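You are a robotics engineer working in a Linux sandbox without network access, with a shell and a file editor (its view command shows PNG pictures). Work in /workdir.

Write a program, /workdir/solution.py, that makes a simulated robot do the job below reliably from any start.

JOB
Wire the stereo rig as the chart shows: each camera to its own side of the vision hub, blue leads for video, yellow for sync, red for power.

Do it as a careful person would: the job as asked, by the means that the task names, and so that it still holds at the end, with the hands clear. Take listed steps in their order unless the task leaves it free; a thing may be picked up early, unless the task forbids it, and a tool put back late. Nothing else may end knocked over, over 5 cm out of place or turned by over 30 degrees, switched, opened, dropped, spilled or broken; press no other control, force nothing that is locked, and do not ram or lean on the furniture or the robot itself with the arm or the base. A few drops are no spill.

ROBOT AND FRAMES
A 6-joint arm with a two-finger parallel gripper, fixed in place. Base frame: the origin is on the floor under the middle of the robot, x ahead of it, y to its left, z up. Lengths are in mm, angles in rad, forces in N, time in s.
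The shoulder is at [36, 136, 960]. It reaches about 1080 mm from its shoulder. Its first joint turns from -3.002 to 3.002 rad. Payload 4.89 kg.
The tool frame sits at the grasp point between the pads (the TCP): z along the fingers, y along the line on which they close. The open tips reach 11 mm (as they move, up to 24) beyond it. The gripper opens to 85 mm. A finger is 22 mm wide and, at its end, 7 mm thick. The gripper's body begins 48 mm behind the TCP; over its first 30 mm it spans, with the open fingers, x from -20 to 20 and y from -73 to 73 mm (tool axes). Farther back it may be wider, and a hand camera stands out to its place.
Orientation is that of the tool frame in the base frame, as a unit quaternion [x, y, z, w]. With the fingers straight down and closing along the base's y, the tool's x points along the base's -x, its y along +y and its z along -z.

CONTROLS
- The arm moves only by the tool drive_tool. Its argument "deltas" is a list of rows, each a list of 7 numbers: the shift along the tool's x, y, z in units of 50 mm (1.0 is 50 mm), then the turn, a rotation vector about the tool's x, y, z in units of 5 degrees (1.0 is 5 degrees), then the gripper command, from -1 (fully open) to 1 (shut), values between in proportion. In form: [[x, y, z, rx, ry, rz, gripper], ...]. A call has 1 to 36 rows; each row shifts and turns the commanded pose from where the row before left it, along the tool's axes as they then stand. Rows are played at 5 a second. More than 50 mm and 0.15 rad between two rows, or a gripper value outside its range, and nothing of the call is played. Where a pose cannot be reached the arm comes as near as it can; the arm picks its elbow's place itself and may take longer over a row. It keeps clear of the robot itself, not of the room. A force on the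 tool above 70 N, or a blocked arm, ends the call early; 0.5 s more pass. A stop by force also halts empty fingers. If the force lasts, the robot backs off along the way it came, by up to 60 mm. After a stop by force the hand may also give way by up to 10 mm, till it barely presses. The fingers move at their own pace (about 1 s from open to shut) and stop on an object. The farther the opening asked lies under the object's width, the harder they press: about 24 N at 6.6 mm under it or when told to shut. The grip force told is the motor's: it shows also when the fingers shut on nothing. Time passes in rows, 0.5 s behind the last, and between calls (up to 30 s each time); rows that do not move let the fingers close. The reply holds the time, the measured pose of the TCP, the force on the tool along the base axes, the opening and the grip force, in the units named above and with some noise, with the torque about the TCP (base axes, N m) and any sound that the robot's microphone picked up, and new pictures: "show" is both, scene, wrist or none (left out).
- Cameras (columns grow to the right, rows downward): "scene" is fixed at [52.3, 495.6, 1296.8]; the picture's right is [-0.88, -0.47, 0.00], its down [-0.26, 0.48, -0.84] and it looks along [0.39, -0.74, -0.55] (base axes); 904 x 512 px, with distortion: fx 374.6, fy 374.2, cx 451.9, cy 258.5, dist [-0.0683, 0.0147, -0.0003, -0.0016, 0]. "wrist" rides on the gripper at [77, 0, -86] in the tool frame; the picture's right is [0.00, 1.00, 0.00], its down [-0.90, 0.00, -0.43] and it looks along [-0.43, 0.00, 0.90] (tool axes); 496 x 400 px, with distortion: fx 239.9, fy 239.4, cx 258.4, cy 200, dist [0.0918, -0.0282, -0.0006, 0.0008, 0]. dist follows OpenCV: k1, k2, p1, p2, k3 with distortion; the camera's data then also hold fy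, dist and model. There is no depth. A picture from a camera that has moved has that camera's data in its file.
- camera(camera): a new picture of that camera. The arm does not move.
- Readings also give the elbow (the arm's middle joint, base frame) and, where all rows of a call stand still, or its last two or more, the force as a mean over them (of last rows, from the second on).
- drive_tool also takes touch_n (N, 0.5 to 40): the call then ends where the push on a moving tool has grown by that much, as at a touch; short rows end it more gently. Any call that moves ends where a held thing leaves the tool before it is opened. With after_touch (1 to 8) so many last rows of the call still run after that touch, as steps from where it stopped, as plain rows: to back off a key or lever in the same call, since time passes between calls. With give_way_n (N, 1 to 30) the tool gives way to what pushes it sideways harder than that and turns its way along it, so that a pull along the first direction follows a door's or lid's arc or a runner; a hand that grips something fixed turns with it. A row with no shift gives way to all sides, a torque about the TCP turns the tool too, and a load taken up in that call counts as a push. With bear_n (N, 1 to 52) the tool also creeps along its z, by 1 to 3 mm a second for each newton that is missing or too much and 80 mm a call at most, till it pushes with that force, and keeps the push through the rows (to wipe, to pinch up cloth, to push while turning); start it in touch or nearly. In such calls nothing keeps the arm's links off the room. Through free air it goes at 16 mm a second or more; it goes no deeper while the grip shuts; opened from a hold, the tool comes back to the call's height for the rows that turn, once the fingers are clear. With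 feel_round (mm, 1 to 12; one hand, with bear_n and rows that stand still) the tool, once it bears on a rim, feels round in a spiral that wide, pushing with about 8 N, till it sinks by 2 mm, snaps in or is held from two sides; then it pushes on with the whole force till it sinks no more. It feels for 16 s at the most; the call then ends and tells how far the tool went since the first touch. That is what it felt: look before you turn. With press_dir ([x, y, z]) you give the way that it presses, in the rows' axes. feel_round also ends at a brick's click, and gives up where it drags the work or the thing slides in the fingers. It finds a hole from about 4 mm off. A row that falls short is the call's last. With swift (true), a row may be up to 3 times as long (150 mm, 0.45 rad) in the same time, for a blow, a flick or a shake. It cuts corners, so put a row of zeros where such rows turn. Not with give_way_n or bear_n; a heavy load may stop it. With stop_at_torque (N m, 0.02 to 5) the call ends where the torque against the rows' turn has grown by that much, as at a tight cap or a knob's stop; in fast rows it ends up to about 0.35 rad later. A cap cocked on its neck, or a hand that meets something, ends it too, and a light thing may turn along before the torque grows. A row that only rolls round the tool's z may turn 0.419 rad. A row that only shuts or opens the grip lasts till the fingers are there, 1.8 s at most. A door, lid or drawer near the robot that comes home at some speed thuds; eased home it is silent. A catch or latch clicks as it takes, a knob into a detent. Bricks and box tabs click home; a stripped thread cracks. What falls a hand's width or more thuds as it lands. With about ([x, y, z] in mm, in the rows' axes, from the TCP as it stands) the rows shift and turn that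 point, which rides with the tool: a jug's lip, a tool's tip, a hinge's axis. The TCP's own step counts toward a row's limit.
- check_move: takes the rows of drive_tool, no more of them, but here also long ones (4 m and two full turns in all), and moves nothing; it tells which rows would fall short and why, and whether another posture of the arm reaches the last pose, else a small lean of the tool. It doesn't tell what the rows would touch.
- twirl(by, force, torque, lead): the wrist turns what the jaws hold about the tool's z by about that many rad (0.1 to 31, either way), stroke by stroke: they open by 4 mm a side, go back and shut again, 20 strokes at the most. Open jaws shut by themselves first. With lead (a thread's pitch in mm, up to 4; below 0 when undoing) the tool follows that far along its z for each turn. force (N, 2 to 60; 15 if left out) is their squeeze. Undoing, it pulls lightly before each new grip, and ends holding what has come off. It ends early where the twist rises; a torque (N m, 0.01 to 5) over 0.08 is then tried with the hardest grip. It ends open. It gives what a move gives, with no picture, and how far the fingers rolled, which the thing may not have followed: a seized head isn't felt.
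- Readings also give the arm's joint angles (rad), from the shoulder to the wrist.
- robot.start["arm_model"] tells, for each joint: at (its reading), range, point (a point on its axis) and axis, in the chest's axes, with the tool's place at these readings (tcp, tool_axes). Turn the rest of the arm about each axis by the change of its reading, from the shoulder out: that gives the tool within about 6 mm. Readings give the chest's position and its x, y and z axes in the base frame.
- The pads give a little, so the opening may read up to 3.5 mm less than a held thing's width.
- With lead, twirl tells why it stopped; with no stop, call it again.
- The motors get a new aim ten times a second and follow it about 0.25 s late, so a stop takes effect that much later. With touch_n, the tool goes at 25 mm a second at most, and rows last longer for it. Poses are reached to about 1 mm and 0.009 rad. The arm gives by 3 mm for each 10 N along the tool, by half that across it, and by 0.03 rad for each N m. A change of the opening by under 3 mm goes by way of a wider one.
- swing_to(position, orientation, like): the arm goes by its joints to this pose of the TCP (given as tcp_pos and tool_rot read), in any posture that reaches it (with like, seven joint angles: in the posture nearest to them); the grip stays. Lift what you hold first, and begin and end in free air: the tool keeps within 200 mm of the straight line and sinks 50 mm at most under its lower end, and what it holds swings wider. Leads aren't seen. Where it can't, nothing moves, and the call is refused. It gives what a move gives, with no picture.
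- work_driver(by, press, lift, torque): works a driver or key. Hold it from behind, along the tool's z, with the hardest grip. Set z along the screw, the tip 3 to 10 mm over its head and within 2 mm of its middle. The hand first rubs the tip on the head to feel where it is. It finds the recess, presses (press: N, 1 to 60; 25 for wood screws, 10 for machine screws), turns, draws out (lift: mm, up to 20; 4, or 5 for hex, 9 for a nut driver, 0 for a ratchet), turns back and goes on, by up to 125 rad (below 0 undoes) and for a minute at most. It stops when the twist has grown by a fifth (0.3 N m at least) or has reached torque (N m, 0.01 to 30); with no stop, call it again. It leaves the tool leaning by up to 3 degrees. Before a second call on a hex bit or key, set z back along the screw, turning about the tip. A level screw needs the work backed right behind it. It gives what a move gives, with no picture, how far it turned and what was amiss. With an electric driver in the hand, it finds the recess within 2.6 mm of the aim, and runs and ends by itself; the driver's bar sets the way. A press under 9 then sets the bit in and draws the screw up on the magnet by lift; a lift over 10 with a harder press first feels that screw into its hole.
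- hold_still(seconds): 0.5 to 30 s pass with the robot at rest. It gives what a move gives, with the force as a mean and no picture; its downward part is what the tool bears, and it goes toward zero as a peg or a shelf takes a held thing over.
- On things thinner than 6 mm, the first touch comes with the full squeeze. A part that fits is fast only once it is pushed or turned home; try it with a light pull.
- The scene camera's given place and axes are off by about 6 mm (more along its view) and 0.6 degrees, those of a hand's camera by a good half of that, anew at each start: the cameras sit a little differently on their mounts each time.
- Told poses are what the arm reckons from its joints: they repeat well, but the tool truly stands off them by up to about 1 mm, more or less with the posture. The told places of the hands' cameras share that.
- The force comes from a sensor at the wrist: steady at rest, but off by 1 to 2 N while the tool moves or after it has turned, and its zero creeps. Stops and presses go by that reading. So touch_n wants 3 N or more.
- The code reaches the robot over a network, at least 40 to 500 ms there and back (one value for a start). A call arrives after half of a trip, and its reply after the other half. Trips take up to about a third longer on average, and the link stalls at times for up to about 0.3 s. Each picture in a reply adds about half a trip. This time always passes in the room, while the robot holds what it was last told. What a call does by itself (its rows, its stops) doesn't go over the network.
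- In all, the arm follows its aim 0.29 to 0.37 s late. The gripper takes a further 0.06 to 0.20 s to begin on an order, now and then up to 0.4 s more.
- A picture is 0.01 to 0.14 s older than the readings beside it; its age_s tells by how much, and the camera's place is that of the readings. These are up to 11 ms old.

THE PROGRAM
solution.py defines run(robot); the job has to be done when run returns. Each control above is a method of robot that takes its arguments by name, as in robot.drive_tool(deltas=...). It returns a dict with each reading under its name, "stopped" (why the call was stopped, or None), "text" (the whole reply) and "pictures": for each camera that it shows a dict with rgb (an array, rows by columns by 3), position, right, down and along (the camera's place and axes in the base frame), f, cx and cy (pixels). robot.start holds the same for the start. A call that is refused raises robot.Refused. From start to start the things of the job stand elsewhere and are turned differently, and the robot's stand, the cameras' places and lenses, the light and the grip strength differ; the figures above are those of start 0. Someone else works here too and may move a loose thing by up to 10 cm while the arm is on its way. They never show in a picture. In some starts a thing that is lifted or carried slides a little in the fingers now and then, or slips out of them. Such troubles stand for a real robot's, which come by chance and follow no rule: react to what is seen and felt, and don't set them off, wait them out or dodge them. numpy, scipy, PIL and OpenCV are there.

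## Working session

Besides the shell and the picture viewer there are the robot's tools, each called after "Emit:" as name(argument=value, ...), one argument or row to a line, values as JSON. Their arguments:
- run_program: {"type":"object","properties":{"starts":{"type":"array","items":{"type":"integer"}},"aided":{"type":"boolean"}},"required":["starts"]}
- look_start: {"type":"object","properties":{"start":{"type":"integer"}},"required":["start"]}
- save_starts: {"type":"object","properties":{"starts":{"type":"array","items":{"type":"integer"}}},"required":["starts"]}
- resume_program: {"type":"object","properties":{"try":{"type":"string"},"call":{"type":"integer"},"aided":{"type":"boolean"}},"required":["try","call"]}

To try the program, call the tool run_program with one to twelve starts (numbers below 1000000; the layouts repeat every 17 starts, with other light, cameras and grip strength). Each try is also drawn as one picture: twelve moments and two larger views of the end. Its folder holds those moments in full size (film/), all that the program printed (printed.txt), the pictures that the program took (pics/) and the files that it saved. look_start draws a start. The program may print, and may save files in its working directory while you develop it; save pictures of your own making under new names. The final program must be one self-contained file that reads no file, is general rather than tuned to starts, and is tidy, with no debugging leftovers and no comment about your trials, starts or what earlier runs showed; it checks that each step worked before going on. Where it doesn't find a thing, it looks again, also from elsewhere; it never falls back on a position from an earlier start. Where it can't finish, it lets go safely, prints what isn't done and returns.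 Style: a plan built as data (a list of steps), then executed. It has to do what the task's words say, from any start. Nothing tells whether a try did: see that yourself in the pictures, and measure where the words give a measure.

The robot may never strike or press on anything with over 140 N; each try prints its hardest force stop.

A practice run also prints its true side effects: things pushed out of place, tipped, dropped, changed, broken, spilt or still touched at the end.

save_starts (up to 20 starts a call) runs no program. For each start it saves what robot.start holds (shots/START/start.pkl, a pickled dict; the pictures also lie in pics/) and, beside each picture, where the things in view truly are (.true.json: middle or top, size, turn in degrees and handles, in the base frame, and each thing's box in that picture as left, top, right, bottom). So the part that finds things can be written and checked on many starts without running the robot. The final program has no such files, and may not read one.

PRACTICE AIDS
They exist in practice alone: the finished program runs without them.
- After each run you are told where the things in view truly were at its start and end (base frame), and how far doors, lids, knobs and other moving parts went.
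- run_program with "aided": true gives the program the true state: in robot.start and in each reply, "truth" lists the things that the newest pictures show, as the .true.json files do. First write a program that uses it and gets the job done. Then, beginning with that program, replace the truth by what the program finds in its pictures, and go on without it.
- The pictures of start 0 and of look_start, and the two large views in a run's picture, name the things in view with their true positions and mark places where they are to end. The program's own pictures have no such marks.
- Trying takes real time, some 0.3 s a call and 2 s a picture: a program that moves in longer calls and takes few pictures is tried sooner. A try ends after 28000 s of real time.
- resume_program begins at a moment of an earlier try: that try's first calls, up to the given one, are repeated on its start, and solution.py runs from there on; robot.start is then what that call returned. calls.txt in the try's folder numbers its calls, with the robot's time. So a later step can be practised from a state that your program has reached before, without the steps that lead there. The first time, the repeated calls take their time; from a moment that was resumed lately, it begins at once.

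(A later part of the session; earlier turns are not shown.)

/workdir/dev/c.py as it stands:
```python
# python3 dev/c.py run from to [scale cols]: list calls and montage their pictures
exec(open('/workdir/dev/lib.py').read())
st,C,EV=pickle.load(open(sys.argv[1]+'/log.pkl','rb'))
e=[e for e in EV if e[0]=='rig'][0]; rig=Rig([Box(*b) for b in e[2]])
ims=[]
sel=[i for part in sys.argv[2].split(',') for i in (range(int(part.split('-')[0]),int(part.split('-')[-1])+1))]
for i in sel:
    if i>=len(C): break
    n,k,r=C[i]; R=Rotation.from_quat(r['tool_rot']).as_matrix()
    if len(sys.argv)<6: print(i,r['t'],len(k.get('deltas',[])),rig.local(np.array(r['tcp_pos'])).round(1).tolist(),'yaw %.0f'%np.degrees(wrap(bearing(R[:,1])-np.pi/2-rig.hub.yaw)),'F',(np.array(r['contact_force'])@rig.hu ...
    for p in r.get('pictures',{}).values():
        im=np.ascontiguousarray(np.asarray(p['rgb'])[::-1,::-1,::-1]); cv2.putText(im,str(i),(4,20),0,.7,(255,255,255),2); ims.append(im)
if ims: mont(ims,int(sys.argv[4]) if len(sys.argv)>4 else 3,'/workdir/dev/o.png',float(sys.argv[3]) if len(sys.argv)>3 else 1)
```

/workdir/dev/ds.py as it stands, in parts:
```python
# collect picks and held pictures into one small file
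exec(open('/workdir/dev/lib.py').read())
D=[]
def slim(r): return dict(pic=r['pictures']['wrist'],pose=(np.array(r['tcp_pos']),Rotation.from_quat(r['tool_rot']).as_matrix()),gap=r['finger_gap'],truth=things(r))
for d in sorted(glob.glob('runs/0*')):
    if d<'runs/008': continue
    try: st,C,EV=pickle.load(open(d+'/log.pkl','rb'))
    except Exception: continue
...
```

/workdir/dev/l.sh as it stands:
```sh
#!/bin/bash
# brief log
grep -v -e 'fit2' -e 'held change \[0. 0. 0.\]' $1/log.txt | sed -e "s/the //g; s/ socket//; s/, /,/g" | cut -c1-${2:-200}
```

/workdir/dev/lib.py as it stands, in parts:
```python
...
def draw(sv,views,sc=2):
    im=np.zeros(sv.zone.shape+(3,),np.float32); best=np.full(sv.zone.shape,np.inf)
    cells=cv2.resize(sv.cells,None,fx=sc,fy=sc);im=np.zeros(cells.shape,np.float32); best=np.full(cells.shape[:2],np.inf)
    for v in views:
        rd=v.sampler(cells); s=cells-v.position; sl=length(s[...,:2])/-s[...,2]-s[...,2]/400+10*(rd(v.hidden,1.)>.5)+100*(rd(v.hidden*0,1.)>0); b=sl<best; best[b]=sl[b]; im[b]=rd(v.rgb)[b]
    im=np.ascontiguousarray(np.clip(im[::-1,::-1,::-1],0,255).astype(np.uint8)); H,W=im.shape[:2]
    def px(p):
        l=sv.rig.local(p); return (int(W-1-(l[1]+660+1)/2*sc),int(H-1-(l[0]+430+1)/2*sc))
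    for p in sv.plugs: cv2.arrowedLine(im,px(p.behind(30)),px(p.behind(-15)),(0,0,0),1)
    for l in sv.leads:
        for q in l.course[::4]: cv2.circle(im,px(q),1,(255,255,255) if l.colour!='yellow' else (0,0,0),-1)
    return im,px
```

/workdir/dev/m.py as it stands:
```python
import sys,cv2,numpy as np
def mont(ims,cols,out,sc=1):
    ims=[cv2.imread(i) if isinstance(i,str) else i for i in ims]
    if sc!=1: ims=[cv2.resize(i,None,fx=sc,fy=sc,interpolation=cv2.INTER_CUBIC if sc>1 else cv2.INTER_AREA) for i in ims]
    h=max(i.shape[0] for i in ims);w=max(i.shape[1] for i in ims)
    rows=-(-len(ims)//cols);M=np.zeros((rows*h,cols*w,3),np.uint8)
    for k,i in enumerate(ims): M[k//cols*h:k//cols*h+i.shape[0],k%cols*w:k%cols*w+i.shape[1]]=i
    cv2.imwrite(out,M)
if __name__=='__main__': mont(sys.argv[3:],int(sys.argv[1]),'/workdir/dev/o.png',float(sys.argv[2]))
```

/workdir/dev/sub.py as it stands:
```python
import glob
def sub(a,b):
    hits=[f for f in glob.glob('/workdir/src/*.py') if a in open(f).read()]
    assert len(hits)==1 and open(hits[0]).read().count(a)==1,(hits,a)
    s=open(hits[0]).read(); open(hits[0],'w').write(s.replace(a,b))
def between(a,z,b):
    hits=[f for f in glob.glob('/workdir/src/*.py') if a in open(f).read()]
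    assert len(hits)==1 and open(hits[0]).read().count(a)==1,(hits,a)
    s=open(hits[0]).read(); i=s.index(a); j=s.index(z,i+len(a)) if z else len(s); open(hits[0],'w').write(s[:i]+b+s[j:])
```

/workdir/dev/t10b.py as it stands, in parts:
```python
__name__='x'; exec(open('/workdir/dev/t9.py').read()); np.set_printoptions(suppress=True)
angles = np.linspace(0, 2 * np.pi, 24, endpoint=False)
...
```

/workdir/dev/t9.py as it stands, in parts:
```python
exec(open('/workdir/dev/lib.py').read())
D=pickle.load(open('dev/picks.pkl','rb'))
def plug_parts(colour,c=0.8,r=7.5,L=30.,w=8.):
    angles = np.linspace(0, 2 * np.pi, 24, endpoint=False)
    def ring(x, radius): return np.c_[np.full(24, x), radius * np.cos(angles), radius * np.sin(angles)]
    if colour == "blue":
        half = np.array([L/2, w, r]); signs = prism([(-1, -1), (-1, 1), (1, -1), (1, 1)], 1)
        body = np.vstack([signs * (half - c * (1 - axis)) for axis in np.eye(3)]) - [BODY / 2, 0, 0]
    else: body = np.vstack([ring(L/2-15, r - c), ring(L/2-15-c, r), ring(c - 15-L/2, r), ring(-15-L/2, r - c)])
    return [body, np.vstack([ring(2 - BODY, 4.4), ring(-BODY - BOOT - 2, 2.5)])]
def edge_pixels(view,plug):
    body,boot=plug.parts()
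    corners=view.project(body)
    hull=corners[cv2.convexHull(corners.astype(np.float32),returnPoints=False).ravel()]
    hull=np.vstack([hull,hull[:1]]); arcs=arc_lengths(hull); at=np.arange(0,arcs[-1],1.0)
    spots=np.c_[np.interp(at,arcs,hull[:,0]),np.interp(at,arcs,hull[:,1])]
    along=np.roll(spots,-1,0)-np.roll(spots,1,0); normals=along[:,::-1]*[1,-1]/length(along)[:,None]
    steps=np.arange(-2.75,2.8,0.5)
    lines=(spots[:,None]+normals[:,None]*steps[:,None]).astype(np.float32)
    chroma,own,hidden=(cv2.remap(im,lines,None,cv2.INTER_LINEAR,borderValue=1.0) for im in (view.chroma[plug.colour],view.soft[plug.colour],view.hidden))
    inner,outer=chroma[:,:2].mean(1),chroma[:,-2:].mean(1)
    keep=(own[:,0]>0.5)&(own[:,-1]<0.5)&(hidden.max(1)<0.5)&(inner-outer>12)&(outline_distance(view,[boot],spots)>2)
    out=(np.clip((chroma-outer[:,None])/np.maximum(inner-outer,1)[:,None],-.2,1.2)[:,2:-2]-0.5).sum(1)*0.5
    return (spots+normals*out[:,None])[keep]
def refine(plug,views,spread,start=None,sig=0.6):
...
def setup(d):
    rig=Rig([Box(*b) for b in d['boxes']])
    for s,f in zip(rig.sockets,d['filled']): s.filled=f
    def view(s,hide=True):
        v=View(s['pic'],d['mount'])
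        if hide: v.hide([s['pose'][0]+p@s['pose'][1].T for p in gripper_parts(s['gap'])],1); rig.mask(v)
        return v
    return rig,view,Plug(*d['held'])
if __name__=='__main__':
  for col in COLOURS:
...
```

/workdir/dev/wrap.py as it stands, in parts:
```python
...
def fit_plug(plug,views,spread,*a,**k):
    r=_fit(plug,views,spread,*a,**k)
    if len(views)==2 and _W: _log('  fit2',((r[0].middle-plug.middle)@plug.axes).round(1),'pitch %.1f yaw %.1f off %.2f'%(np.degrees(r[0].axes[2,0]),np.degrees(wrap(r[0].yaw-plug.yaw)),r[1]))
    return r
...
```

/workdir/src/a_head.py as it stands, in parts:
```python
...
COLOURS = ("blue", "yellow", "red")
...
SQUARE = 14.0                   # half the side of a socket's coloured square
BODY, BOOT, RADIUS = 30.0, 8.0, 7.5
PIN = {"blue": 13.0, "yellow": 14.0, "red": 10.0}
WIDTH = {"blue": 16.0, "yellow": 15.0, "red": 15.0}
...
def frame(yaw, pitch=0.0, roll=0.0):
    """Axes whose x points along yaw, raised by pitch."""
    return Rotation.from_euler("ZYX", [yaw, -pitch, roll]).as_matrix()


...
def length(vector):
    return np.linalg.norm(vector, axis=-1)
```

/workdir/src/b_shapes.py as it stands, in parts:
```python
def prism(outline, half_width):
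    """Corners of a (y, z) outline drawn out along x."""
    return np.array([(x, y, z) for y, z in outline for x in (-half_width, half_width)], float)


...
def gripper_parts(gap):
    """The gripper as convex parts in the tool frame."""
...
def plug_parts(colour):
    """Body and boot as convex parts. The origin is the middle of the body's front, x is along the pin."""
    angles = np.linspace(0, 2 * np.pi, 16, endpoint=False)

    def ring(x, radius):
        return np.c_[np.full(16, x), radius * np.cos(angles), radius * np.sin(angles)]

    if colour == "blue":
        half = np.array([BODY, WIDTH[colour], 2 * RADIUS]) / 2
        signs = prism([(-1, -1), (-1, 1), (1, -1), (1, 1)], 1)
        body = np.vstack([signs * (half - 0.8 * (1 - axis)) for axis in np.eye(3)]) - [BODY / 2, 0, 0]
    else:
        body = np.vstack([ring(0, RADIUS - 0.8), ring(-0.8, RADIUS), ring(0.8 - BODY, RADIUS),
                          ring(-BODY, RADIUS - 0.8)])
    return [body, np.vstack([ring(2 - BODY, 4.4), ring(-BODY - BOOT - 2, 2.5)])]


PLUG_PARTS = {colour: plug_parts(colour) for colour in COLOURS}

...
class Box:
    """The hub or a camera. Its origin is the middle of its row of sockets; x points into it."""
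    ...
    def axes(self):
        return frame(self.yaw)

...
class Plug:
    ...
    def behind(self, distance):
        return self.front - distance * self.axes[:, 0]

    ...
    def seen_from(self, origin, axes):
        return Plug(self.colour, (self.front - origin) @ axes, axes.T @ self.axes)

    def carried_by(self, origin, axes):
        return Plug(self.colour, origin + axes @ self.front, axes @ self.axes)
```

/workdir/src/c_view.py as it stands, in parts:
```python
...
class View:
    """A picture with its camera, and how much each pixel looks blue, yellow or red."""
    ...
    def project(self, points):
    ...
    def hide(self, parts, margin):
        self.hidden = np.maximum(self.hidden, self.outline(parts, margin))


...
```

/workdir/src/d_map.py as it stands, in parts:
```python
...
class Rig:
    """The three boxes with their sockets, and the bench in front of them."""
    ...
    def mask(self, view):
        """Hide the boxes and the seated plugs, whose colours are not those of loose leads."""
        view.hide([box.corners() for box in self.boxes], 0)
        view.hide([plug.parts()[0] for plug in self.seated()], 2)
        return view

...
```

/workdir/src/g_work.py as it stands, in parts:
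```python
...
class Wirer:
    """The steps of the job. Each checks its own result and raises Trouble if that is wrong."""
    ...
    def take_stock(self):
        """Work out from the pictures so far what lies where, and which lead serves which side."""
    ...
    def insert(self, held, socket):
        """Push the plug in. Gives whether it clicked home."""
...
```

```bash
cd /workdir && cat > /tmp/e.py <<'E'
import sys; sys.path.insert(0,'/workdir/dev')
from sub import *
sub("BODY, BOOT, RADIUS = 30.0, 8.0, 7.5","BODY, BOOT, RADIUS = 26.8, 11.2, 7.5")
between("    angles = np.linspace(0, 2 * np.pi, 16","PLUG_PARTS =",'''    angles = np.linspace(0, 2 * np.pi, 20, endpoint=False)

    def ring(x, radius):
        return np.c_[np.full(len(angles), x), radius * np.cos(angles), radius * np.sin(angles)]

    if colour == "blue":            # a block with bevelled edges
        half = np.array([BODY, WIDTH[colour] - 0.2, 2 * RADIUS + 0.3]) / 2
        body = np.vstack([CUBE * (half - 1.1 * (1 - axis)) for axis in np.eye(3)]) - [BODY / 2, 0, 0]
    else:
        body = np.vstack([ring(0, RADIUS - 0.07), ring(-BODY, RADIUS - 0.07)])
    return [body, np.vstack([ring(-BODY, 4.6), ring(-BODY - BOOT - 2, 2.5)])]


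CUBE = prism([(-1, -1), (-1, 1), (1, -1), (1, 1)], 1)
''')
sub('''        signs = prism([(-1, -1), (-1, 1), (1, -1), (1, 1)], 1)
        return self.origin + ((low + high) / 2 + signs''','''        return self.origin + ((low + high) / 2 + CUBE''')
E
python3 /tmp/e.py
cat > dev/t11.py <<'E'
src=open('/workdir/dev/t9.py').read(); src=src[:src.index('def plug_parts')]+src[src.index('def edge_pixels'):]
__name__='x'; exec(src); np.set_printoptions(suppress=True,linewidth=150)
for col in COLOURS:
    R=[];H=[]
    for d in D:
        if d['held'][0]!=col or (col=='blue' and d['grip']['gap']<15.5): continue
        rig,view,h=setup(d); p=h.carried_by(*d['grip']['pose']); p=Plug(col,np.r_[p.front[:2],rig.level+7.5],frame(p.yaw))
        V=[view(d['above']),view(d['behind'])]; p=fit_plug(p,V,[3,3,0,0,0,.1])[0]; p=refine(p,V,[3,3,0,0,0,.1])[0]
        q,res,E=refine(p,V,[3,3,5,0,.3,.1]); R.append([*((q.middle-p.middle)@p.axes)[[0,2]],np.degrees(q.axes[2,0]),np.median(res),np.mean(np.abs(res))])
        h=p.seen_from(*d['grip']['pose']); h.front[1]=0; x=h.axes[:,0]*[1,0,1]; x/=length(x); h.axes=np.c_[x,[0,1,0],np.cross(x,[0,1,0])]
        s=d['carried'][0]; v=view(s,False); p=h.carried_by(*s['pose'])
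        p1,off=fit_plug(p,[v],[3,1,3,0,.1,0.02])
        q,res,E=refine(p1,[v],[4,2,4,0,.2,.05]); tip=(q.behind(-PIN[col])-p.behind(-PIN[col]))@p.axes
        px=[(v.project(q.behind(b))-v.project(p.behind(b)))[1] for b in (0,BODY)]
        H.append([*((q.middle-p.middle)@p.axes),np.degrees(q.axes[:,0]@p.axes[:,2]),*tip,*px,len(res),np.abs(res).mean()])
        if np.abs(px).max()>1.3 or abs(H[-1][3])>8: print('  ',d['name'],np.round(H[-1],1))
    R=np.array(R); print(col,'med',np.median(R,0).round(2),'sd',R.std(0).round(2)[:4])
    H=np.array(H); print('  held med',np.median(H,0).round(1),'\n  mad',(1.48*np.median(np.abs(H-np.median(H,0)),0)).round(1))
E
python3 dev/t11.py
```

```text
   008_1:14 [  1.1  -0.   -0.9   4.1   1.   -0.2   1.    1.3  -0.8 145.    0.2]
   008_1:38 [  2.4  -0.   -1.2   6.3   2.2  -0.2   1.7   2.9  -0.1 144.    0.1]
   008_1:190 [  2.2   0.3  -1.3   4.5   2.2  -0.1   0.8   2.2   0.1 140.    0.1]
   008_16:23 [  4.    0.5  -2.6   7.2   3.8   0.5   0.7   3.   -0.5 141.    0.2]
   008_16:46 [  2.    1.   -2.2   5.9   1.9   0.9   0.6   1.   -2.2 150.    0.2]
   008_16:188 [  3.8   1.1  -3.    6.3   3.6   1.2  -0.1   1.9  -0.9 145.    0.2]
   008_16:202 [  2.3   0.9  -2.5   5.6   2.1   0.9   0.    0.6  -2.2 149.    0.2]
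   008_9:32 [  3.1   0.7  -1.8   4.8   3.    0.8   0.4   2.2   0.  142.    0.1]
   008_9:55 [  0.2   0.9  -2.1  11.4  -0.3   1.1   3.2   0.8  -6.1 146.    0.1]
   009_2:14 [  2.2  -0.2  -1.    4.3   2.1  -0.3   1.    2.4   0.4 135.    0.1]
   009_2:180 [  1.1  -0.2  -5.5  18.2  -0.3  -0.3   2.9  -1.3  -9.8 137.    0.1]
   009_2:214 [  1.3  -0.1  -0.8   3.6   1.3  -0.3   0.8   1.4  -0.3 136.    0.1]
   009_3:14 [  1.5   0.2  -0.1   0.8   1.5   0.4   0.3   1.5   1.4 127.    0.1]
   009_3:28 [  2.4   0.   -0.5  10.    2.    0.1   4.1   4.7  -1.6 140.    0.3]
   009_3:160 [  2.6  -0.1  -1.    3.5   2.6   0.1   0.6   2.5   1.  143.    0.1]
   009_4:14 [ -0.4   0.7  -0.5   2.3  -0.4   1.2   0.5  -0.4  -1.9 132.    0.1]
   009_4:275 [  0.6   0.4  -1.1   3.1   0.6   0.4   0.4   0.2  -1.5 131.    0.1]
   009_5:14 [  2.5   0.1  -2.    6.3   2.3  -0.    0.9   2.   -0.9 137.    0.1]
   009_5:27 [  1.4   0.1  -1.8   7.2   1.2   0.    1.5   1.3  -2.3 142.    0.1]
   009_5:161 [  2.8   0.1  -1.5   6.6   2.6   0.2   1.5   3.1   0.1 132.    0.1]
   009_5:175 [  2.2   0.3  -1.9   6.    2.    0.2   0.9   1.7  -1.1 141.    0.1]
   009_6:68 [  4.1   0.9  -2.7  13.    3.4   1.4   3.3   4.5  -1.6 138.    0.1]
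   009_6:124 [  2.    0.9  -2.6  11.8   1.5   1.3   2.8   2.   -4.  139.    0.1]
   009_6:138 [  4.9   0.9  -2.8  10.6   4.4   1.1   2.    4.5  -0.2 133.    0.1]
   009_7:89 [  2.5  -1.   -1.5   5.2   2.4  -0.6   0.9   2.3  -0.1 143.    0.1]
   009_7:102 [  0.2  -1.1  -1.4   5.7   0.1  -1.2   1.2   0.1  -3.4 145.    0.2]
   009_7:166 [  0.2  -1.   -1.2   5.1   0.1  -0.8   1.1   0.   -3.1 143.    0.2]
   009_7:181 [  2.2  -1.5  -1.5   7.3   2.   -1.2   1.8   2.6  -1.2 144.    0.1]
blue med [-0.1   0.09  2.53 -0.02  0.12] sd [0.21 0.33 1.13 0.02]
  held med [  2.    0.2  -1.4   5.4   1.9   0.2   0.9   1.5  -1.  140.5   0.1] 
  mad [1.1 0.5 0.7 2.4 0.9 0.7 0.7 1.3 1.3 5.2 0. ]
   008_1:124 [  5.3   0.1  -5.3  12.3   4.7  -0.1   0.6   3.   -1.  120.    0.2]
   008_1:136 [  7.2   0.5  -6.4  13.5   6.4   0.3   0.    2.9  -2.2 113.    0.2]
   008_1:149 [  7.8   0.2  -6.5  14.5   6.9   0.    0.4   4.1  -0.9 110.    0.2]
   008_1:162 [  5.1   0.4  -4.8  11.6   4.6   0.4   0.7   3.   -1.  121.    0.2]
   008_16:98 [  8.8   1.   -6.7  13.3   8.    0.9  -0.3   3.9  -1.3 116.    0.1]
   008_16:111 [  6.6   1.1  -5.9  11.4   6.    0.6  -0.4   2.1  -2.5 115.    0.3]
   008_16:125 [  6.1   0.8  -5.6  10.2   5.6   0.6  -0.7   1.6  -2.7 117.    0.2]
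   008_16:138 [  7.7   0.9  -6.8  16.1   6.6   1.    0.9   4.   -1.8 122.    0.2]
   008_9:70 [ 7.2  0.9 -4.3 23.4  4.8  1.5  6.9  8.1 -2.5 80.   0.3]
   008_9:92 [  5.9   0.7  -5.3  10.2   5.5   0.8  -0.4   1.7  -2.6 105.    0.2]
   009_2:43 [  4.3  -0.1  -3.9   6.7   4.1  -0.3  -0.7   1.2  -1.3 111.    0.2]
   009_2:154 [  5.6  -0.1  -5.1   8.3   5.3  -0.6  -1.1   1.8  -1.1 103.    0.1]
   009_2:167 [  6.5   0.1  -6.8  12.9   5.8  -0.1  -0.6   2.   -2.2 118.    0.2]
   009_2:262 [  5.8  -0.3  -5.9   8.6   5.4  -0.3  -1.8   1.1  -1.6 103.    0.1]
   009_3:71 [  3.4   0.1  -2.4   4.7   3.3   0.   -0.1   2.1   0.5 112.    0.1]
   009_3:93 [  5.1   0.1  -4.    7.8   4.9   0.1  -0.3   2.1  -1.1 107.    0.1]
   009_3:133 [  6.1   0.1  -4.3   8.4   5.8  -0.   -0.3   3.   -0.2 103.    0.1]
   009_3:147 [ 7.  -0.1 -5.1  9.9  6.6  0.3 -0.4  3.2 -0.7 97.   0.2]
   009_4:312 [  7.7   0.4  -7.4  12.8   7.    0.6  -1.3   1.7  -2.6 106.    0.2]
   009_4:325 [  5.2   0.1  -5.8  13.2   4.5   0.    0.5   1.5  -3.7 115.    0.2]
   009_4:339 [  4.7   0.4  -5.8  11.1   4.2   0.5  -0.5   1.1  -2.5 115.    0.1]
   009_4:352 [  7.5   0.4  -6.8  13.8   6.7   0.5  -0.2   2.6  -2.3 114.    0.1]
   009_5:81 [  6.2   0.   -4.9  10.4   5.7  -0.1   0.1   3.2  -0.5 121.    0.1]
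   009_5:94 [ 3.   0.4  0.3 30.4 -1.2  0.2 14.9 12.1 -3.5 98.   0.3]
   009_5:107 [  4.8   0.2  -4.6   9.3   4.4   0.2  -0.2   1.8  -1.8 106.    0.1]
   009_5:120 [  5.3   0.4  -5.    9.9   4.9   0.5  -0.3   2.6  -0.5 111.    0.1]
   009_6:43 [  4.5   0.9  -5.9   8.1   4.2   1.4  -2.   -0.9  -4.  110.    0.2]
   009_6:56 [ 9.5  0.2 -7.  12.9  8.8  0.7 -0.8  4.  -0.4 99.   0.1]
   009_6:151 [  8.6   0.2  -8.   11.7   8.    0.5  -2.4   1.6  -2.2 108.    0.2]
   009_6:164 [  5.8   0.5  -6.4  11.    5.3   0.8  -1.2   0.5  -3.8 118.    0.2]
   009_7:52 [  9.8  -1.6  -7.7  15.5   8.8  -1.1  -0.3   4.3  -1.  103.    0.1]
   009_7:74 [ 3.9 -1.2 -4.8 10.6  3.4 -1.2  0.3  0.7 -4.  93.   0.2]
   009_7:124 [  6.6  -1.8  -5.2  10.8   6.1  -1.5   0.    3.2  -1.  125.    0.1]
   009_7:195 [  5.7  -1.7  -6.   13.4   4.9  -1.6   0.4   1.6  -4.  113.    0.1]
yellow med [-0.28  0.51 -1.55 -0.11  0.16] sd [0.2  0.33 0.7  0.03]
  held med [  6.    0.2  -5.7  11.2   5.5   0.3  -0.3   2.1  -1.8 111.    0.2] 
  mad [1.6 0.3 1.3 2.9 1.4 0.5 0.7 1.3 1.2 8.9 0. ]
   008_1:61 [  8.6   0.3  -7.2  15.6   7.7   0.2  -0.8   3.9  -1.7 101.    0.2]
   008_1:75 [  4.6   0.4  -4.5  11.2   4.1   0.2   0.1   2.6  -1.6 117.    0.2]
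   008_1:88 [  6.7   0.4  -5.6  13.    6.1   0.2  -0.3   3.3  -1.7 113.    0.2]
   008_1:110 [  5.9   0.3  -6.3  12.2   5.4  -0.1  -1.4   2.3  -1.4 124.    0.2]
   008_16:60 [  7.4   0.9   0.1  33.6   2.9   0.9  13.8  17.2  -3.4 104.    0.2]
   008_16:151 [  7.1   0.8  -4.4   9.5   6.8   0.8  -0.6   4.3   0.6 105.    0.1]
   008_16:174 [  8.3   0.8  -6.8  13.8   7.6   0.7  -1.2   3.2  -2.2 111.    0.2]
   008_9:106 [ 8.1  0.5 -6.5 14.6  7.3  0.5 -0.5  3.4 -2.6 92.   0.2]
   008_9:128 [  5.6   0.5  -5.4  10.    5.2   0.9  -1.3   1.1  -3.2 111.    0.2]
   008_9:142 [ 6.   0.3 -5.7 13.7  5.4  0.5 -0.1  3.  -2.3 88.   0.2]
   009_2:98 [  6.5  -0.2  -4.4   8.1   6.2  -0.2  -1.1   3.2   0.4 115.    0.1]
   009_2:112 [  4.1  -0.3  -4.1  11.4   3.6  -0.4   0.5   2.   -3.  110.    0.2]
   009_2:126 [ 4.2 -0.5 -2.5  1.6  4.2 -0.5 -1.9  1.3  1.5 98.   0.2]
   009_2:140 [  3.9   0.   -3.2   6.8   3.8  -0.1  -0.4   1.8  -1.1 115.    0.2]
   009_3:42 [  4.3   0.2  -2.5   5.8   4.1   0.2  -0.1   2.9   0.5 114.    0.1]
   009_3:56 [  3.7   0.1  -2.9   5.4   3.6   0.   -0.7   1.7  -0.5 110.    0.2]
   009_3:106 [  3.3   0.2  -2.2   5.    3.2   0.   -0.2   2.5   0.7 112.    0.2]
   009_3:120 [  4.3   0.3  -3.3   7.4   4.1   0.2  -0.3   2.9   0.2 113.    0.2]
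   009_4:238 [  5.7   0.5  -5.1  10.5   5.3   0.4  -0.8   2.2  -1.7 115.    0.1]
   009_4:261 [  4.6   0.1  -5.    9.8   4.2   0.1  -1.    1.   -2.9 112.    0.2]
   009_4:366 [  5.    0.4  -5.4  10.6   4.6   0.4  -1.1   1.1  -3.  113.    0.1]
   009_4:381 [  4.5   0.3  -5.2   9.8   4.1   0.4  -1.2   0.6  -3.2 114.    0.1]
   009_5:44 [  3.7   0.4  -2.9   6.7   3.5   0.3  -0.2   2.1  -0.5 100.    0.2]
   009_5:67 [  4.3   0.2  -3.7   7.7   4.1   0.3  -0.6   2.   -0.9 111.    0.2]
   009_5:133 [  5.6  -0.1  -4.8  11.1   5.2  -0.2  -0.3   2.9  -1.3 112.    0.2]
   009_5:147 [  4.3   0.4  -3.7   6.9   4.1   0.3  -0.9   1.8  -0.7 122.    0.2]
   009_6:14 [  5.6   1.   -4.1   8.9   5.3   1.3  -0.5   3.   -0.4 108.    0.2]
   009_6:28 [  7.2   0.7  -1.   52.3  -6.7   1.4  20.4  17.4  -6.  110.    0.3]
   009_6:96 [  7.8   0.5  -5.7   9.1   7.5   0.8  -2.    3.    0.1 113.    0.2]
   009_6:109 [  3.6   0.6  -4.    7.7   3.4   1.   -0.8   0.8  -2.5 121.    0.2]
   009_7:14 [  2.   -1.4  -2.9   6.7   1.9  -1.4  -0.1   0.3  -3.1 100.    0.2]
   009_7:38 [  8.7  -1.5  -7.3  15.2   7.9  -1.2  -1.1   3.6  -1.7 112.    0.1]
   009_7:137 [  9.7  -1.4  -7.9  15.5   8.8  -1.3  -1.5   3.8  -1.6 124.    0.1]
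   009_7:151 [  1.4  -1.3  -2.9   6.    1.2  -1.3  -0.5  -0.8  -3.9 117.    0.2]
red med [-0.34  0.63 -1.65 -0.1   0.16] sd [0.34 0.45 0.9  0.05]
  held med [  5.3   0.3  -4.4   9.8   4.2   0.2  -0.6   2.5  -1.6 112.    0.2] 
  mad [1.9 0.4 1.8 4.3 1.6 0.5 0.7 1.1 1.8 4.4 0. ]
```

```bash
cd /workdir && cat > dev/t12.py <<'E'
src=open('/workdir/dev/t9.py').read(); src=src[:src.index('def plug_parts')]+src[src.index('def edge_pixels'):]
__name__='x'; exec(src); np.set_printoptions(suppress=True,linewidth=150)
for col in COLOURS:
    R=[];H=[]
    for d in D:
        if d['held'][0]!=col or (col=='blue' and d['grip']['gap']<15.5): continue
        rig,view,h=setup(d); p=h.carried_by(*d['grip']['pose']); p=Plug(col,np.r_[p.front[:2],rig.level+7.5],frame(p.yaw))
        V=[view(d['above']),view(d['behind'])]; p=fit_plug(p,V,[3,3,0,0,0,.1])[0]
        q,off=fit_plug(p,V,[3,3,3,0,.1,.1]); R.append([*((q.middle-p.middle)@p.axes)[[0,2]],np.degrees(q.axes[2,0]),off])
        if abs(R[-1][1])>1.3 or abs(R[-1][2])>4: print('  lying',d['name'],np.round(R[-1],2))
        h=p.seen_from(*d['grip']['pose']); h.front[1]=0; x=h.axes[:,0]*[1,0,1]; x/=length(x); h.axes=np.c_[x,[0,1,0],np.cross(x,[0,1,0])]
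        s=d['carried'][0]; v=view(s,False); p=h.carried_by(*s['pose'])
        q,off=fit_plug(p,[v],[0,2,3,0,.1,0]); tip=(q.behind(-PIN[col])-p.behind(-PIN[col]))@p.axes
        ends=[(q.behind(b)-p.behind(b))@p.axes[:,2] for b in (-PIN[col],0,BODY)]
        H.append([*ends,np.degrees(q.axes[:,0]@p.axes[:,2]),off])
        if np.abs(ends[1:]).max()>1.8: print('  ',d['name'],np.round(H[-1],2))
    R=np.array(R); print(col,'med',np.median(R,0).round(2),'sd',R.std(0).round(2)[:4])
    H=np.array(H); print('  held med',np.median(H,0).round(1),'mad',(1.48*np.median(np.abs(H-np.median(H,0)),0)).round(1))
E
python3 dev/t12.py
```

```text
   008_9:55 [ 3.03  0.72 -4.05 10.2   0.  ]
   009_2:180 [-0.38 -2.29 -6.23  8.43  0.01]
   009_3:28 [ 5.33  3.32 -0.84  8.89  0.02]
   009_4:14 [ 2.25  0.71 -2.48  6.81  0.02]
   009_5:161 [2.42 1.88 0.76 2.39 0.  ]
   009_6:68 [ 4.33  2.79 -0.38  6.78  0.  ]
   009_6:124 [ 3.73  1.54 -2.99  9.68  0.01]
   009_6:138 [3.13 2.33 0.68 3.52 0.02]
  lying 009_7:102 [-0.84  1.6  -1.04  0.01]
   009_7:102 [ 2.45  0.7  -2.91  7.71  0.  ]
   009_7:166 [ 3.09  1.08 -3.05  8.84  0.01]
   009_7:181 [ 3.44  1.98 -1.05  6.47  0.01]
blue med [-0.28  0.48  0.26  0.  ] sd [0.25 0.47 1.21 0.  ]
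  held med [ 1.5  0.8 -0.2  2.6  0. ] mad [1.4 0.6 1.3 3.3 0. ]
  lying 008_1:124 [-0.85  1.55 -2.69  0.  ]
  lying 008_1:149 [-1.    1.67 -1.26  0.  ]
  lying 008_1:162 [-0.84  1.44 -2.11  0.  ]
   008_1:162 [ 3.68  2.17 -0.71  6.16  0.  ]
   008_16:138 [ 3.31  1.94 -0.7   5.63  0.02]
   008_9:70 [16.47  9.75 -3.13 27.53  0.07]
  lying 009_2:43 [-1.    1.39 -0.1   0.  ]
  lying 009_2:154 [-1.07  1.53 -0.18  0.  ]
  lying 009_2:167 [-1.33  2.17 -1.61  0.  ]
   009_2:167 [ 3.21  1.48 -1.83  7.08  0.  ]
  lying 009_2:262 [-1.11  1.8  -1.26  0.  ]
   009_3:147 [2.97 2.31 1.06 2.67 0.11]
   009_4:325 [ 2.63  0.84 -2.57  7.3   0.  ]
  lying 009_4:339 [-0.98  1.65 -2.05  0.  ]
   009_4:339 [ 2.5   0.84 -2.34  6.79  0.  ]
  lying 009_4:352 [-0.78  1.32 -1.23  0.  ]
   009_5:81 [3.09 2.12 0.25 3.99 0.  ]
   009_5:94 [17.35 10.24 -3.37 29.1   0.05]
  lying 009_5:120 [-0.79  1.54 -2.93  0.  ]
   009_6:43 [-0.56 -1.11 -2.16  2.25  0.02]
   009_6:164 [ 1.63  0.32 -2.19  5.37  0.02]
   009_7:74 [ 1.54  0.34 -1.96  4.92  0.09]
   009_7:195 [ 2.05  0.68 -1.95  5.61  0.03]
yellow med [-0.66  1.1  -1.5   0.  ] sd [0.24 0.38 1.06 0.  ]
  held med [ 1.8  1.1 -0.6  3.   0. ] mad [0.9 0.8 1.5 2.3 0. ]
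  lying 008_1:75 [-0.85  1.57 -1.84  0.  ]
  lying 008_1:110 [-0.94  1.73 -2.55  0.  ]
  lying 008_16:60 [-1.46  1.46 -1.48  0.  ]
   008_16:60 [11.29  8.05 -0.62 18.54  0.08]
   008_16:151 [2.21 2.19 2.13 0.13 0.1 ]
   009_2:98 [2.1  1.92 1.45 1.02 0.  ]
   009_3:42 [1.93 1.8  1.47 0.72 0.02]
  lying 009_3:106 [-0.81  1.39 -1.63  0.  ]
  lying 009_3:120 [-0.81  1.4  -2.1   0.  ]
   009_6:28 [15.04  9.97 -3.61 29.03  0.08]
  lying 009_6:96 [-0.65  1.32 -5.05  0.  ]
  lying 009_7:38 [-0.38  0.96 -4.15  0.  ]
   009_7:151 [ 0.27 -0.44 -2.35  4.08  0.03]
red med [-0.38  0.77 -2.01  0.  ] sd [0.33 0.49 0.85 0.  ]
  held med [1.  1.  0.4 1.1 0. ] mad [0.7 0.8 1.4 2.2 0. ]
```

```bash
cd /workdir && cat > dev/t12.py <<'E'
src=open('/workdir/dev/t9.py').read(); src=src[:src.index('def plug_parts')]+src[src.index('def edge_pixels'):]
__name__='x'; exec(src); np.set_printoptions(suppress=True,linewidth=150)
for col in COLOURS:
    H=[]
    for d in D:
        if d['held'][0]!=col or (col=='blue' and d['grip']['gap']<15.5): continue
        rig,view,h=setup(d); O=[]
        for s in (d['grip'],d['carried'][0]):
            v=view(s,False); p=h.carried_by(*s['pose'])
            sq=[k.mouth+CUBE*[0,SQUARE,SQUARE]@k.box.axes.T for k in rig.sockets if k.colour==col]
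            if s is not d['grip']: v.hide(sq,2)
            q,off=fit_plug(p,[v],[0,2,3,0,.1,0])
            O.append([(q.behind(b)-p.behind(b))@p.axes[:,2] for b in (-PIN[col],0,BODY)]+[(q.middle-p.middle)@p.axes[:,1],off])
        H.append([*(np.array(O[1])-O[0])[:4],O[0][4],O[1][4]])
        if np.abs(H[-1][1:3]).max()>1.2: print('  ',d['name'],np.round(H[-1],2))
    H=np.array(H); print(col,' held med',np.median(H,0).round(1),'mad',(1.48*np.median(np.abs(H-np.median(H,0)),0)).round(1))
E
python3 dev/t12.py; python3 dev/c.py runs/009_start2 70-74,77-79
```

```text
   008_1:190 [-1.19 -0.28  1.6  -0.24  0.    0.  ]
   008_16:23 [0.67 0.88 1.34 0.03 0.01 0.01]
   008_16:188 [-0.35  0.29  1.62  0.35  0.01  0.  ]
   008_9:55 [ 3.22  0.75 -4.35 -0.3   0.    0.01]
   009_2:180 [-0.88 -2.63 -6.26 -0.41  0.    0.01]
   009_3:14 [3.89 2.69 0.21 0.69 0.01 0.01]
   009_3:28 [ 3.08  1.74 -1.02 -0.49  0.01  0.02]
   009_4:14 [ 0.88  0.02 -1.76 -0.96  0.01  0.04]
   009_5:14 [-0.31  0.37  1.75 -0.75  0.01  0.01]
   009_5:161 [1.96 1.64 0.99 0.59 0.03 0.  ]
   009_6:68 [ 3.1   2.04 -0.16  0.19  0.    0.  ]
   009_6:124 [ 2.08  0.42 -3.    0.95  0.03  0.01]
   009_6:138 [2.13 1.76 0.98 0.87 0.01 0.  ]
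   009_7:102 [ 0.2  -0.4  -1.65 -0.33  0.01  0.01]
   009_7:166 [ 1.62  0.27 -2.49 -0.09  0.01  0.02]
   009_7:181 [ 2.81  1.54 -1.08 -1.54  0.01  0.01]
blue  held med [ 0.7  0.4  0.  -0.2  0.   0. ] mad [1.4 0.6 1.3 0.8 0.  0. ]
   008_1:149 [-0.1   0.59  1.92 -0.29  0.07  0.02]
   008_16:138 [ 2.74  1.89  0.25 -0.42  0.08  0.02]
   009_3:133 [ 0.76  1.08  1.69 -0.57  0.01  0.04]
   009_3:147 [ 2.76  1.94  0.37 -0.11  0.03  0.06]
   009_4:312 [ 2.59  0.67 -3.03 -1.28  0.02  0.01]
   009_4:325 [ 1.14  0.23 -1.52  0.97  0.    0.  ]
   009_4:339 [ 1.18  0.23 -1.59 -1.16  0.01  0.  ]
   009_5:81 [1.55 1.6  1.68 0.12 0.03 0.  ]
   009_6:43 [-1.01 -1.41 -2.17  1.09  0.01  0.02]
   009_6:56 [1.42 1.54 1.77 0.42 0.04 0.07]
   009_6:164 [ 1.61  0.51 -1.59  1.48  0.03  0.01]
   009_7:52 [ 3.57  1.39 -2.78 -0.82  0.05  0.07]
   009_7:124 [ 3.06  1.6  -1.2  -1.93  0.05  0.01]
yellow  held med [ 1.1  0.6  0.2 -0.3  0.   0. ] mad [0.9 0.7 0.8 0.8 0.  0. ]
   008_16:151 [1.68 1.58 1.32 0.14 0.04 0.06]
   009_2:98 [ 1.87  1.72  1.3  -0.78  0.05  0.  ]
   009_2:140 [ 0.27  0.54  1.25 -0.37  0.05  0.  ]
   009_3:42 [1.74 1.47 0.74 0.51 0.01 0.01]
   009_3:120 [1.79 1.65 1.26 0.92 0.   0.03]
   009_4:261 [ 1.31  0.5  -1.64 -0.86  0.    0.01]
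   009_4:366 [ 1.45  0.61 -1.66  1.05  0.02  0.  ]
   009_6:28 [-2.15 -1.85 -1.05  0.1   0.09  0.01]
   009_6:96 [1.55 1.38 0.92 0.58 0.06 0.04]
   009_7:38 [ 2.23  1.59 -0.15 -0.96  0.04  0.05]
   009_7:151 [ 0.32 -0.35 -2.16 -0.34  0.06  0.02]
red  held med [ 1.   0.8  0.4 -0.1  0.   0. ] mad [0.6 0.5 0.9 1.1 0.  0. ]
70 173.0 12 [-140.3, 225.2, 262.9] yaw 0 F [0.8, -2.2, 1.1] gap 84.8  
71 177.9 17 [-220.4, -351.1, 120.5] yaw -114 F [2.9, -8.7, 3.2] gap 18.2  
72 180.2 4 [-187.9, -280.7, 44.9] yaw -114 F [3.4, -8.4, 3.8] gap 18.2  
73 182.6 6 [-188.0, -280.6, 26.9] yaw -114 F [-0.5, -0.1, 0.8] gap 18.2  stopped in row 6: the force on the tool changed by as much a
74 184.2 4 [-188.1, -280.7, 122.0] yaw -114 F [-0.4, -0.1, -0.3] gap 18.2  
77 196.4 18 [-223.9, -351.6, 118.6] yaw -115 F [-0.1, -0.0, -0.6] gap 17.5  
78 198.7 4 [-189.1, -282.2, 44.5] yaw -115 F [0.1, -0.1, 0.1] gap 17.5  
79 200.6 6 [-189.1, -282.4, 31.9] yaw -115 F [-0.2, -0.0, 0.2] gap 17.5  stopped in row 6: the force on the tool changed by as much a
```

View /workdir/dev/o.png

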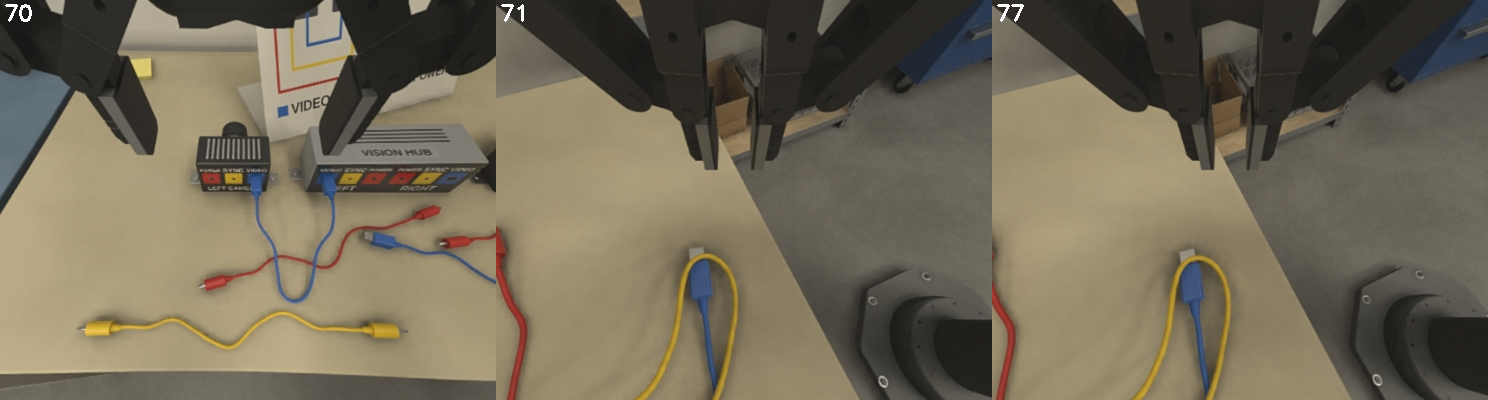

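```bash
cd /workdir && cat > dev/sv.py <<'E'
# python3 dev/sv.py run [from-to survey numbers] [scale] [cols]: bench maps of a run
exec(open('/workdir/dev/lib.py').read())
def load(run):
    st,C,EV=pickle.load(open(run+'/log.pkl','rb'))
    e=[e for e in EV if e[0]=='rig'][0]
    class R: start=st
    w=Wirer(R); w.arm.mount=e[1]; w.rig=Rig([Box(*b) for b in e[2]])
    return w,C,[e for e in EV if e[0]=='survey']
def view_of(w,C,i):
    r=C[i][2]; v=View(r['pictures']['wrist'],w.arm.mount); pos=np.array(r['tcp_pos']); R=Rotation.from_quat(r['tool_rot']).as_matrix()
    v.hide([pos+p@R.T for p in gripper_parts(r['finger_gap'])],1); v.hidden[int(.91*v.size[1]):]=1; return v
def restore(w,C,e):
    for s,f in zip(w.rig.sockets,e[3]): s.filled=f
    w.views=[w.rig.mask(view_of(w,C,i)) for i in e[2]]; w.take_stock(); return w.planner.survey
if __name__=='__main__':
    w,C,S=load(sys.argv[1]); first={}
    for e in S: first.setdefault(e[2][0],e)
    S=list(first.values())
    if len(sys.argv)>2: a,b=map(int,sys.argv[2].split('-')); S=[e for e in S if a<=e[1]<=b]
    sc=int(sys.argv[3]) if len(sys.argv)>3 else 1; ims=[]
    for e in S:
        sv=restore(w,C,e); im,px=draw(sv,w.views,sc); im=np.ascontiguousarray(im[45*sc:215*sc,40*sc:-40*sc]); cv2.putText(im,str(e[1]),(4,20),0,.7,(255,255,255),2); ims.append(im)
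    mont(ims,int(sys.argv[4]) if len(sys.argv)>4 else 3,'/workdir/dev/o.png')
E
sed -i 's/for q in l.course\[::4\]: cv2.circle(im,px(q),1,/for q in l.course[::5]: cv2.circle(im,px(q),sc\/\/2,/' dev/lib.py
python3 dev/sv.py runs/009_start2; dev/l.sh runs/009_start2 110 | grep -e FREE -e pinch -e PLUG | head -32
```

```text
[11 30s] PLUG b[-19,375,8]@88 -> left camera's blue tilt 12 gap 28 mate b[-26,39,8]@-89
[25 61s] PLUG b[-22,15,8]@-43 -> hub's left blue tilt 26 gap 23 mate b[-15,200,41]@-0
[40 92s] PLUG y[-101,-476,8]@-100 -> right camera's yellow tilt 12 gap 27 mate y[-39,-146,8]@80
[53 124s] FREE right ['y[-22,-88,8]@37','y[-15,-235,41]@-0']
[53 124s]   pinch [-114. -134.    3.] [-32.  13.   0.]
[62 146s] FREE right ['y[-45,-93,8]@8','y[-15,-235,41]@-0']
[62 146s]   pinch [-102. -110.    3.] [ -63. -152.    0.]
[71 173s] FREE right ['y[-121,-217,8]@27','y[-15,-235,41]@-0']
[71 173s]   pinch [-189. -280.    3.] [ 64. -64.   0.]
[77 191s] FREE right ['y[-121,-217,8]@28','y[-15,-235,41]@-0']
[77 191s]   pinch [-190. -282.    3.] [ 64. -64.   0.]
[83 210s] FREE right ['y[-121,-217,8]@28','y[-15,-235,41]@-0']
[83 210s]   pinch [-189. -282.    3.] [ 64. -64.   0.]
[89 229s] FREE right ['y[-121,-217,8]@28','y[-15,-235,41]@-0']
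[89 229s]   pinch [-190. -282.    3.] [ 64. -64.   0.]
[95 247s] PLUG r[-151,257,8]@106 -> left camera's red tilt 12 gap 27 mate r[-40,-59,8]@-67
[109 279s] PLUG r[-55,1,8]@-66 -> hub's left red tilt 12 gap 27 mate r[-15,270,41]@-0
[123 309s] PLUG r[-87,-79,8]@100 -> hub's right red tilt 12 gap 22 mate r[-25,-411,8]@-79
[137 341s] PLUG r[-76,-291,8]@-67 -> right camera's red tilt 12 gap 27 mate r[-15,-20,41]@0
[151 372s] PLUG y[-201,55,8]@-89 -> hub's left yellow tilt 12 gap 27 mate y[-203,391,8]@90
[164 401s] PLUG y[-200,302,8]@103 -> left camera's yellow tilt 12 gap 27 mate y[-15,55,41]@0
[177 432s] PLUG b[-88,19,8]@71 -> hub's right blue tilt 12 gap 23 mate b[-167,-308,8]@-96
[211 494s] PLUG b[-124,-11,8]@52 -> hub's right blue tilt 12 gap 28 mate b[-167,-309,8]@-92
[226 524s] FREE right ['b[-167,-309,8]@-92','b[-15,-90,41]@0']
[226 524s]   pinch [-148. -182.    3.] [  0. 165.   0.]
[235 552s] PLUG b[-161,-145,8]@-87 -> right camera's blue tilt 12 gap 28 mate b[-15,-90,41]@0
[250 584s] FREE right ['y[-146,-112,8]@49','y[-15,-235,41]@-0']
[250 584s]   pinch [-179. -148.    3.] [ 0. 90.  0.]
[259 608s] PLUG y[-151,-25,8]@56 -> hub's right yellow tilt 12 gap 27 mate y[-15,-235,41]@-0
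```

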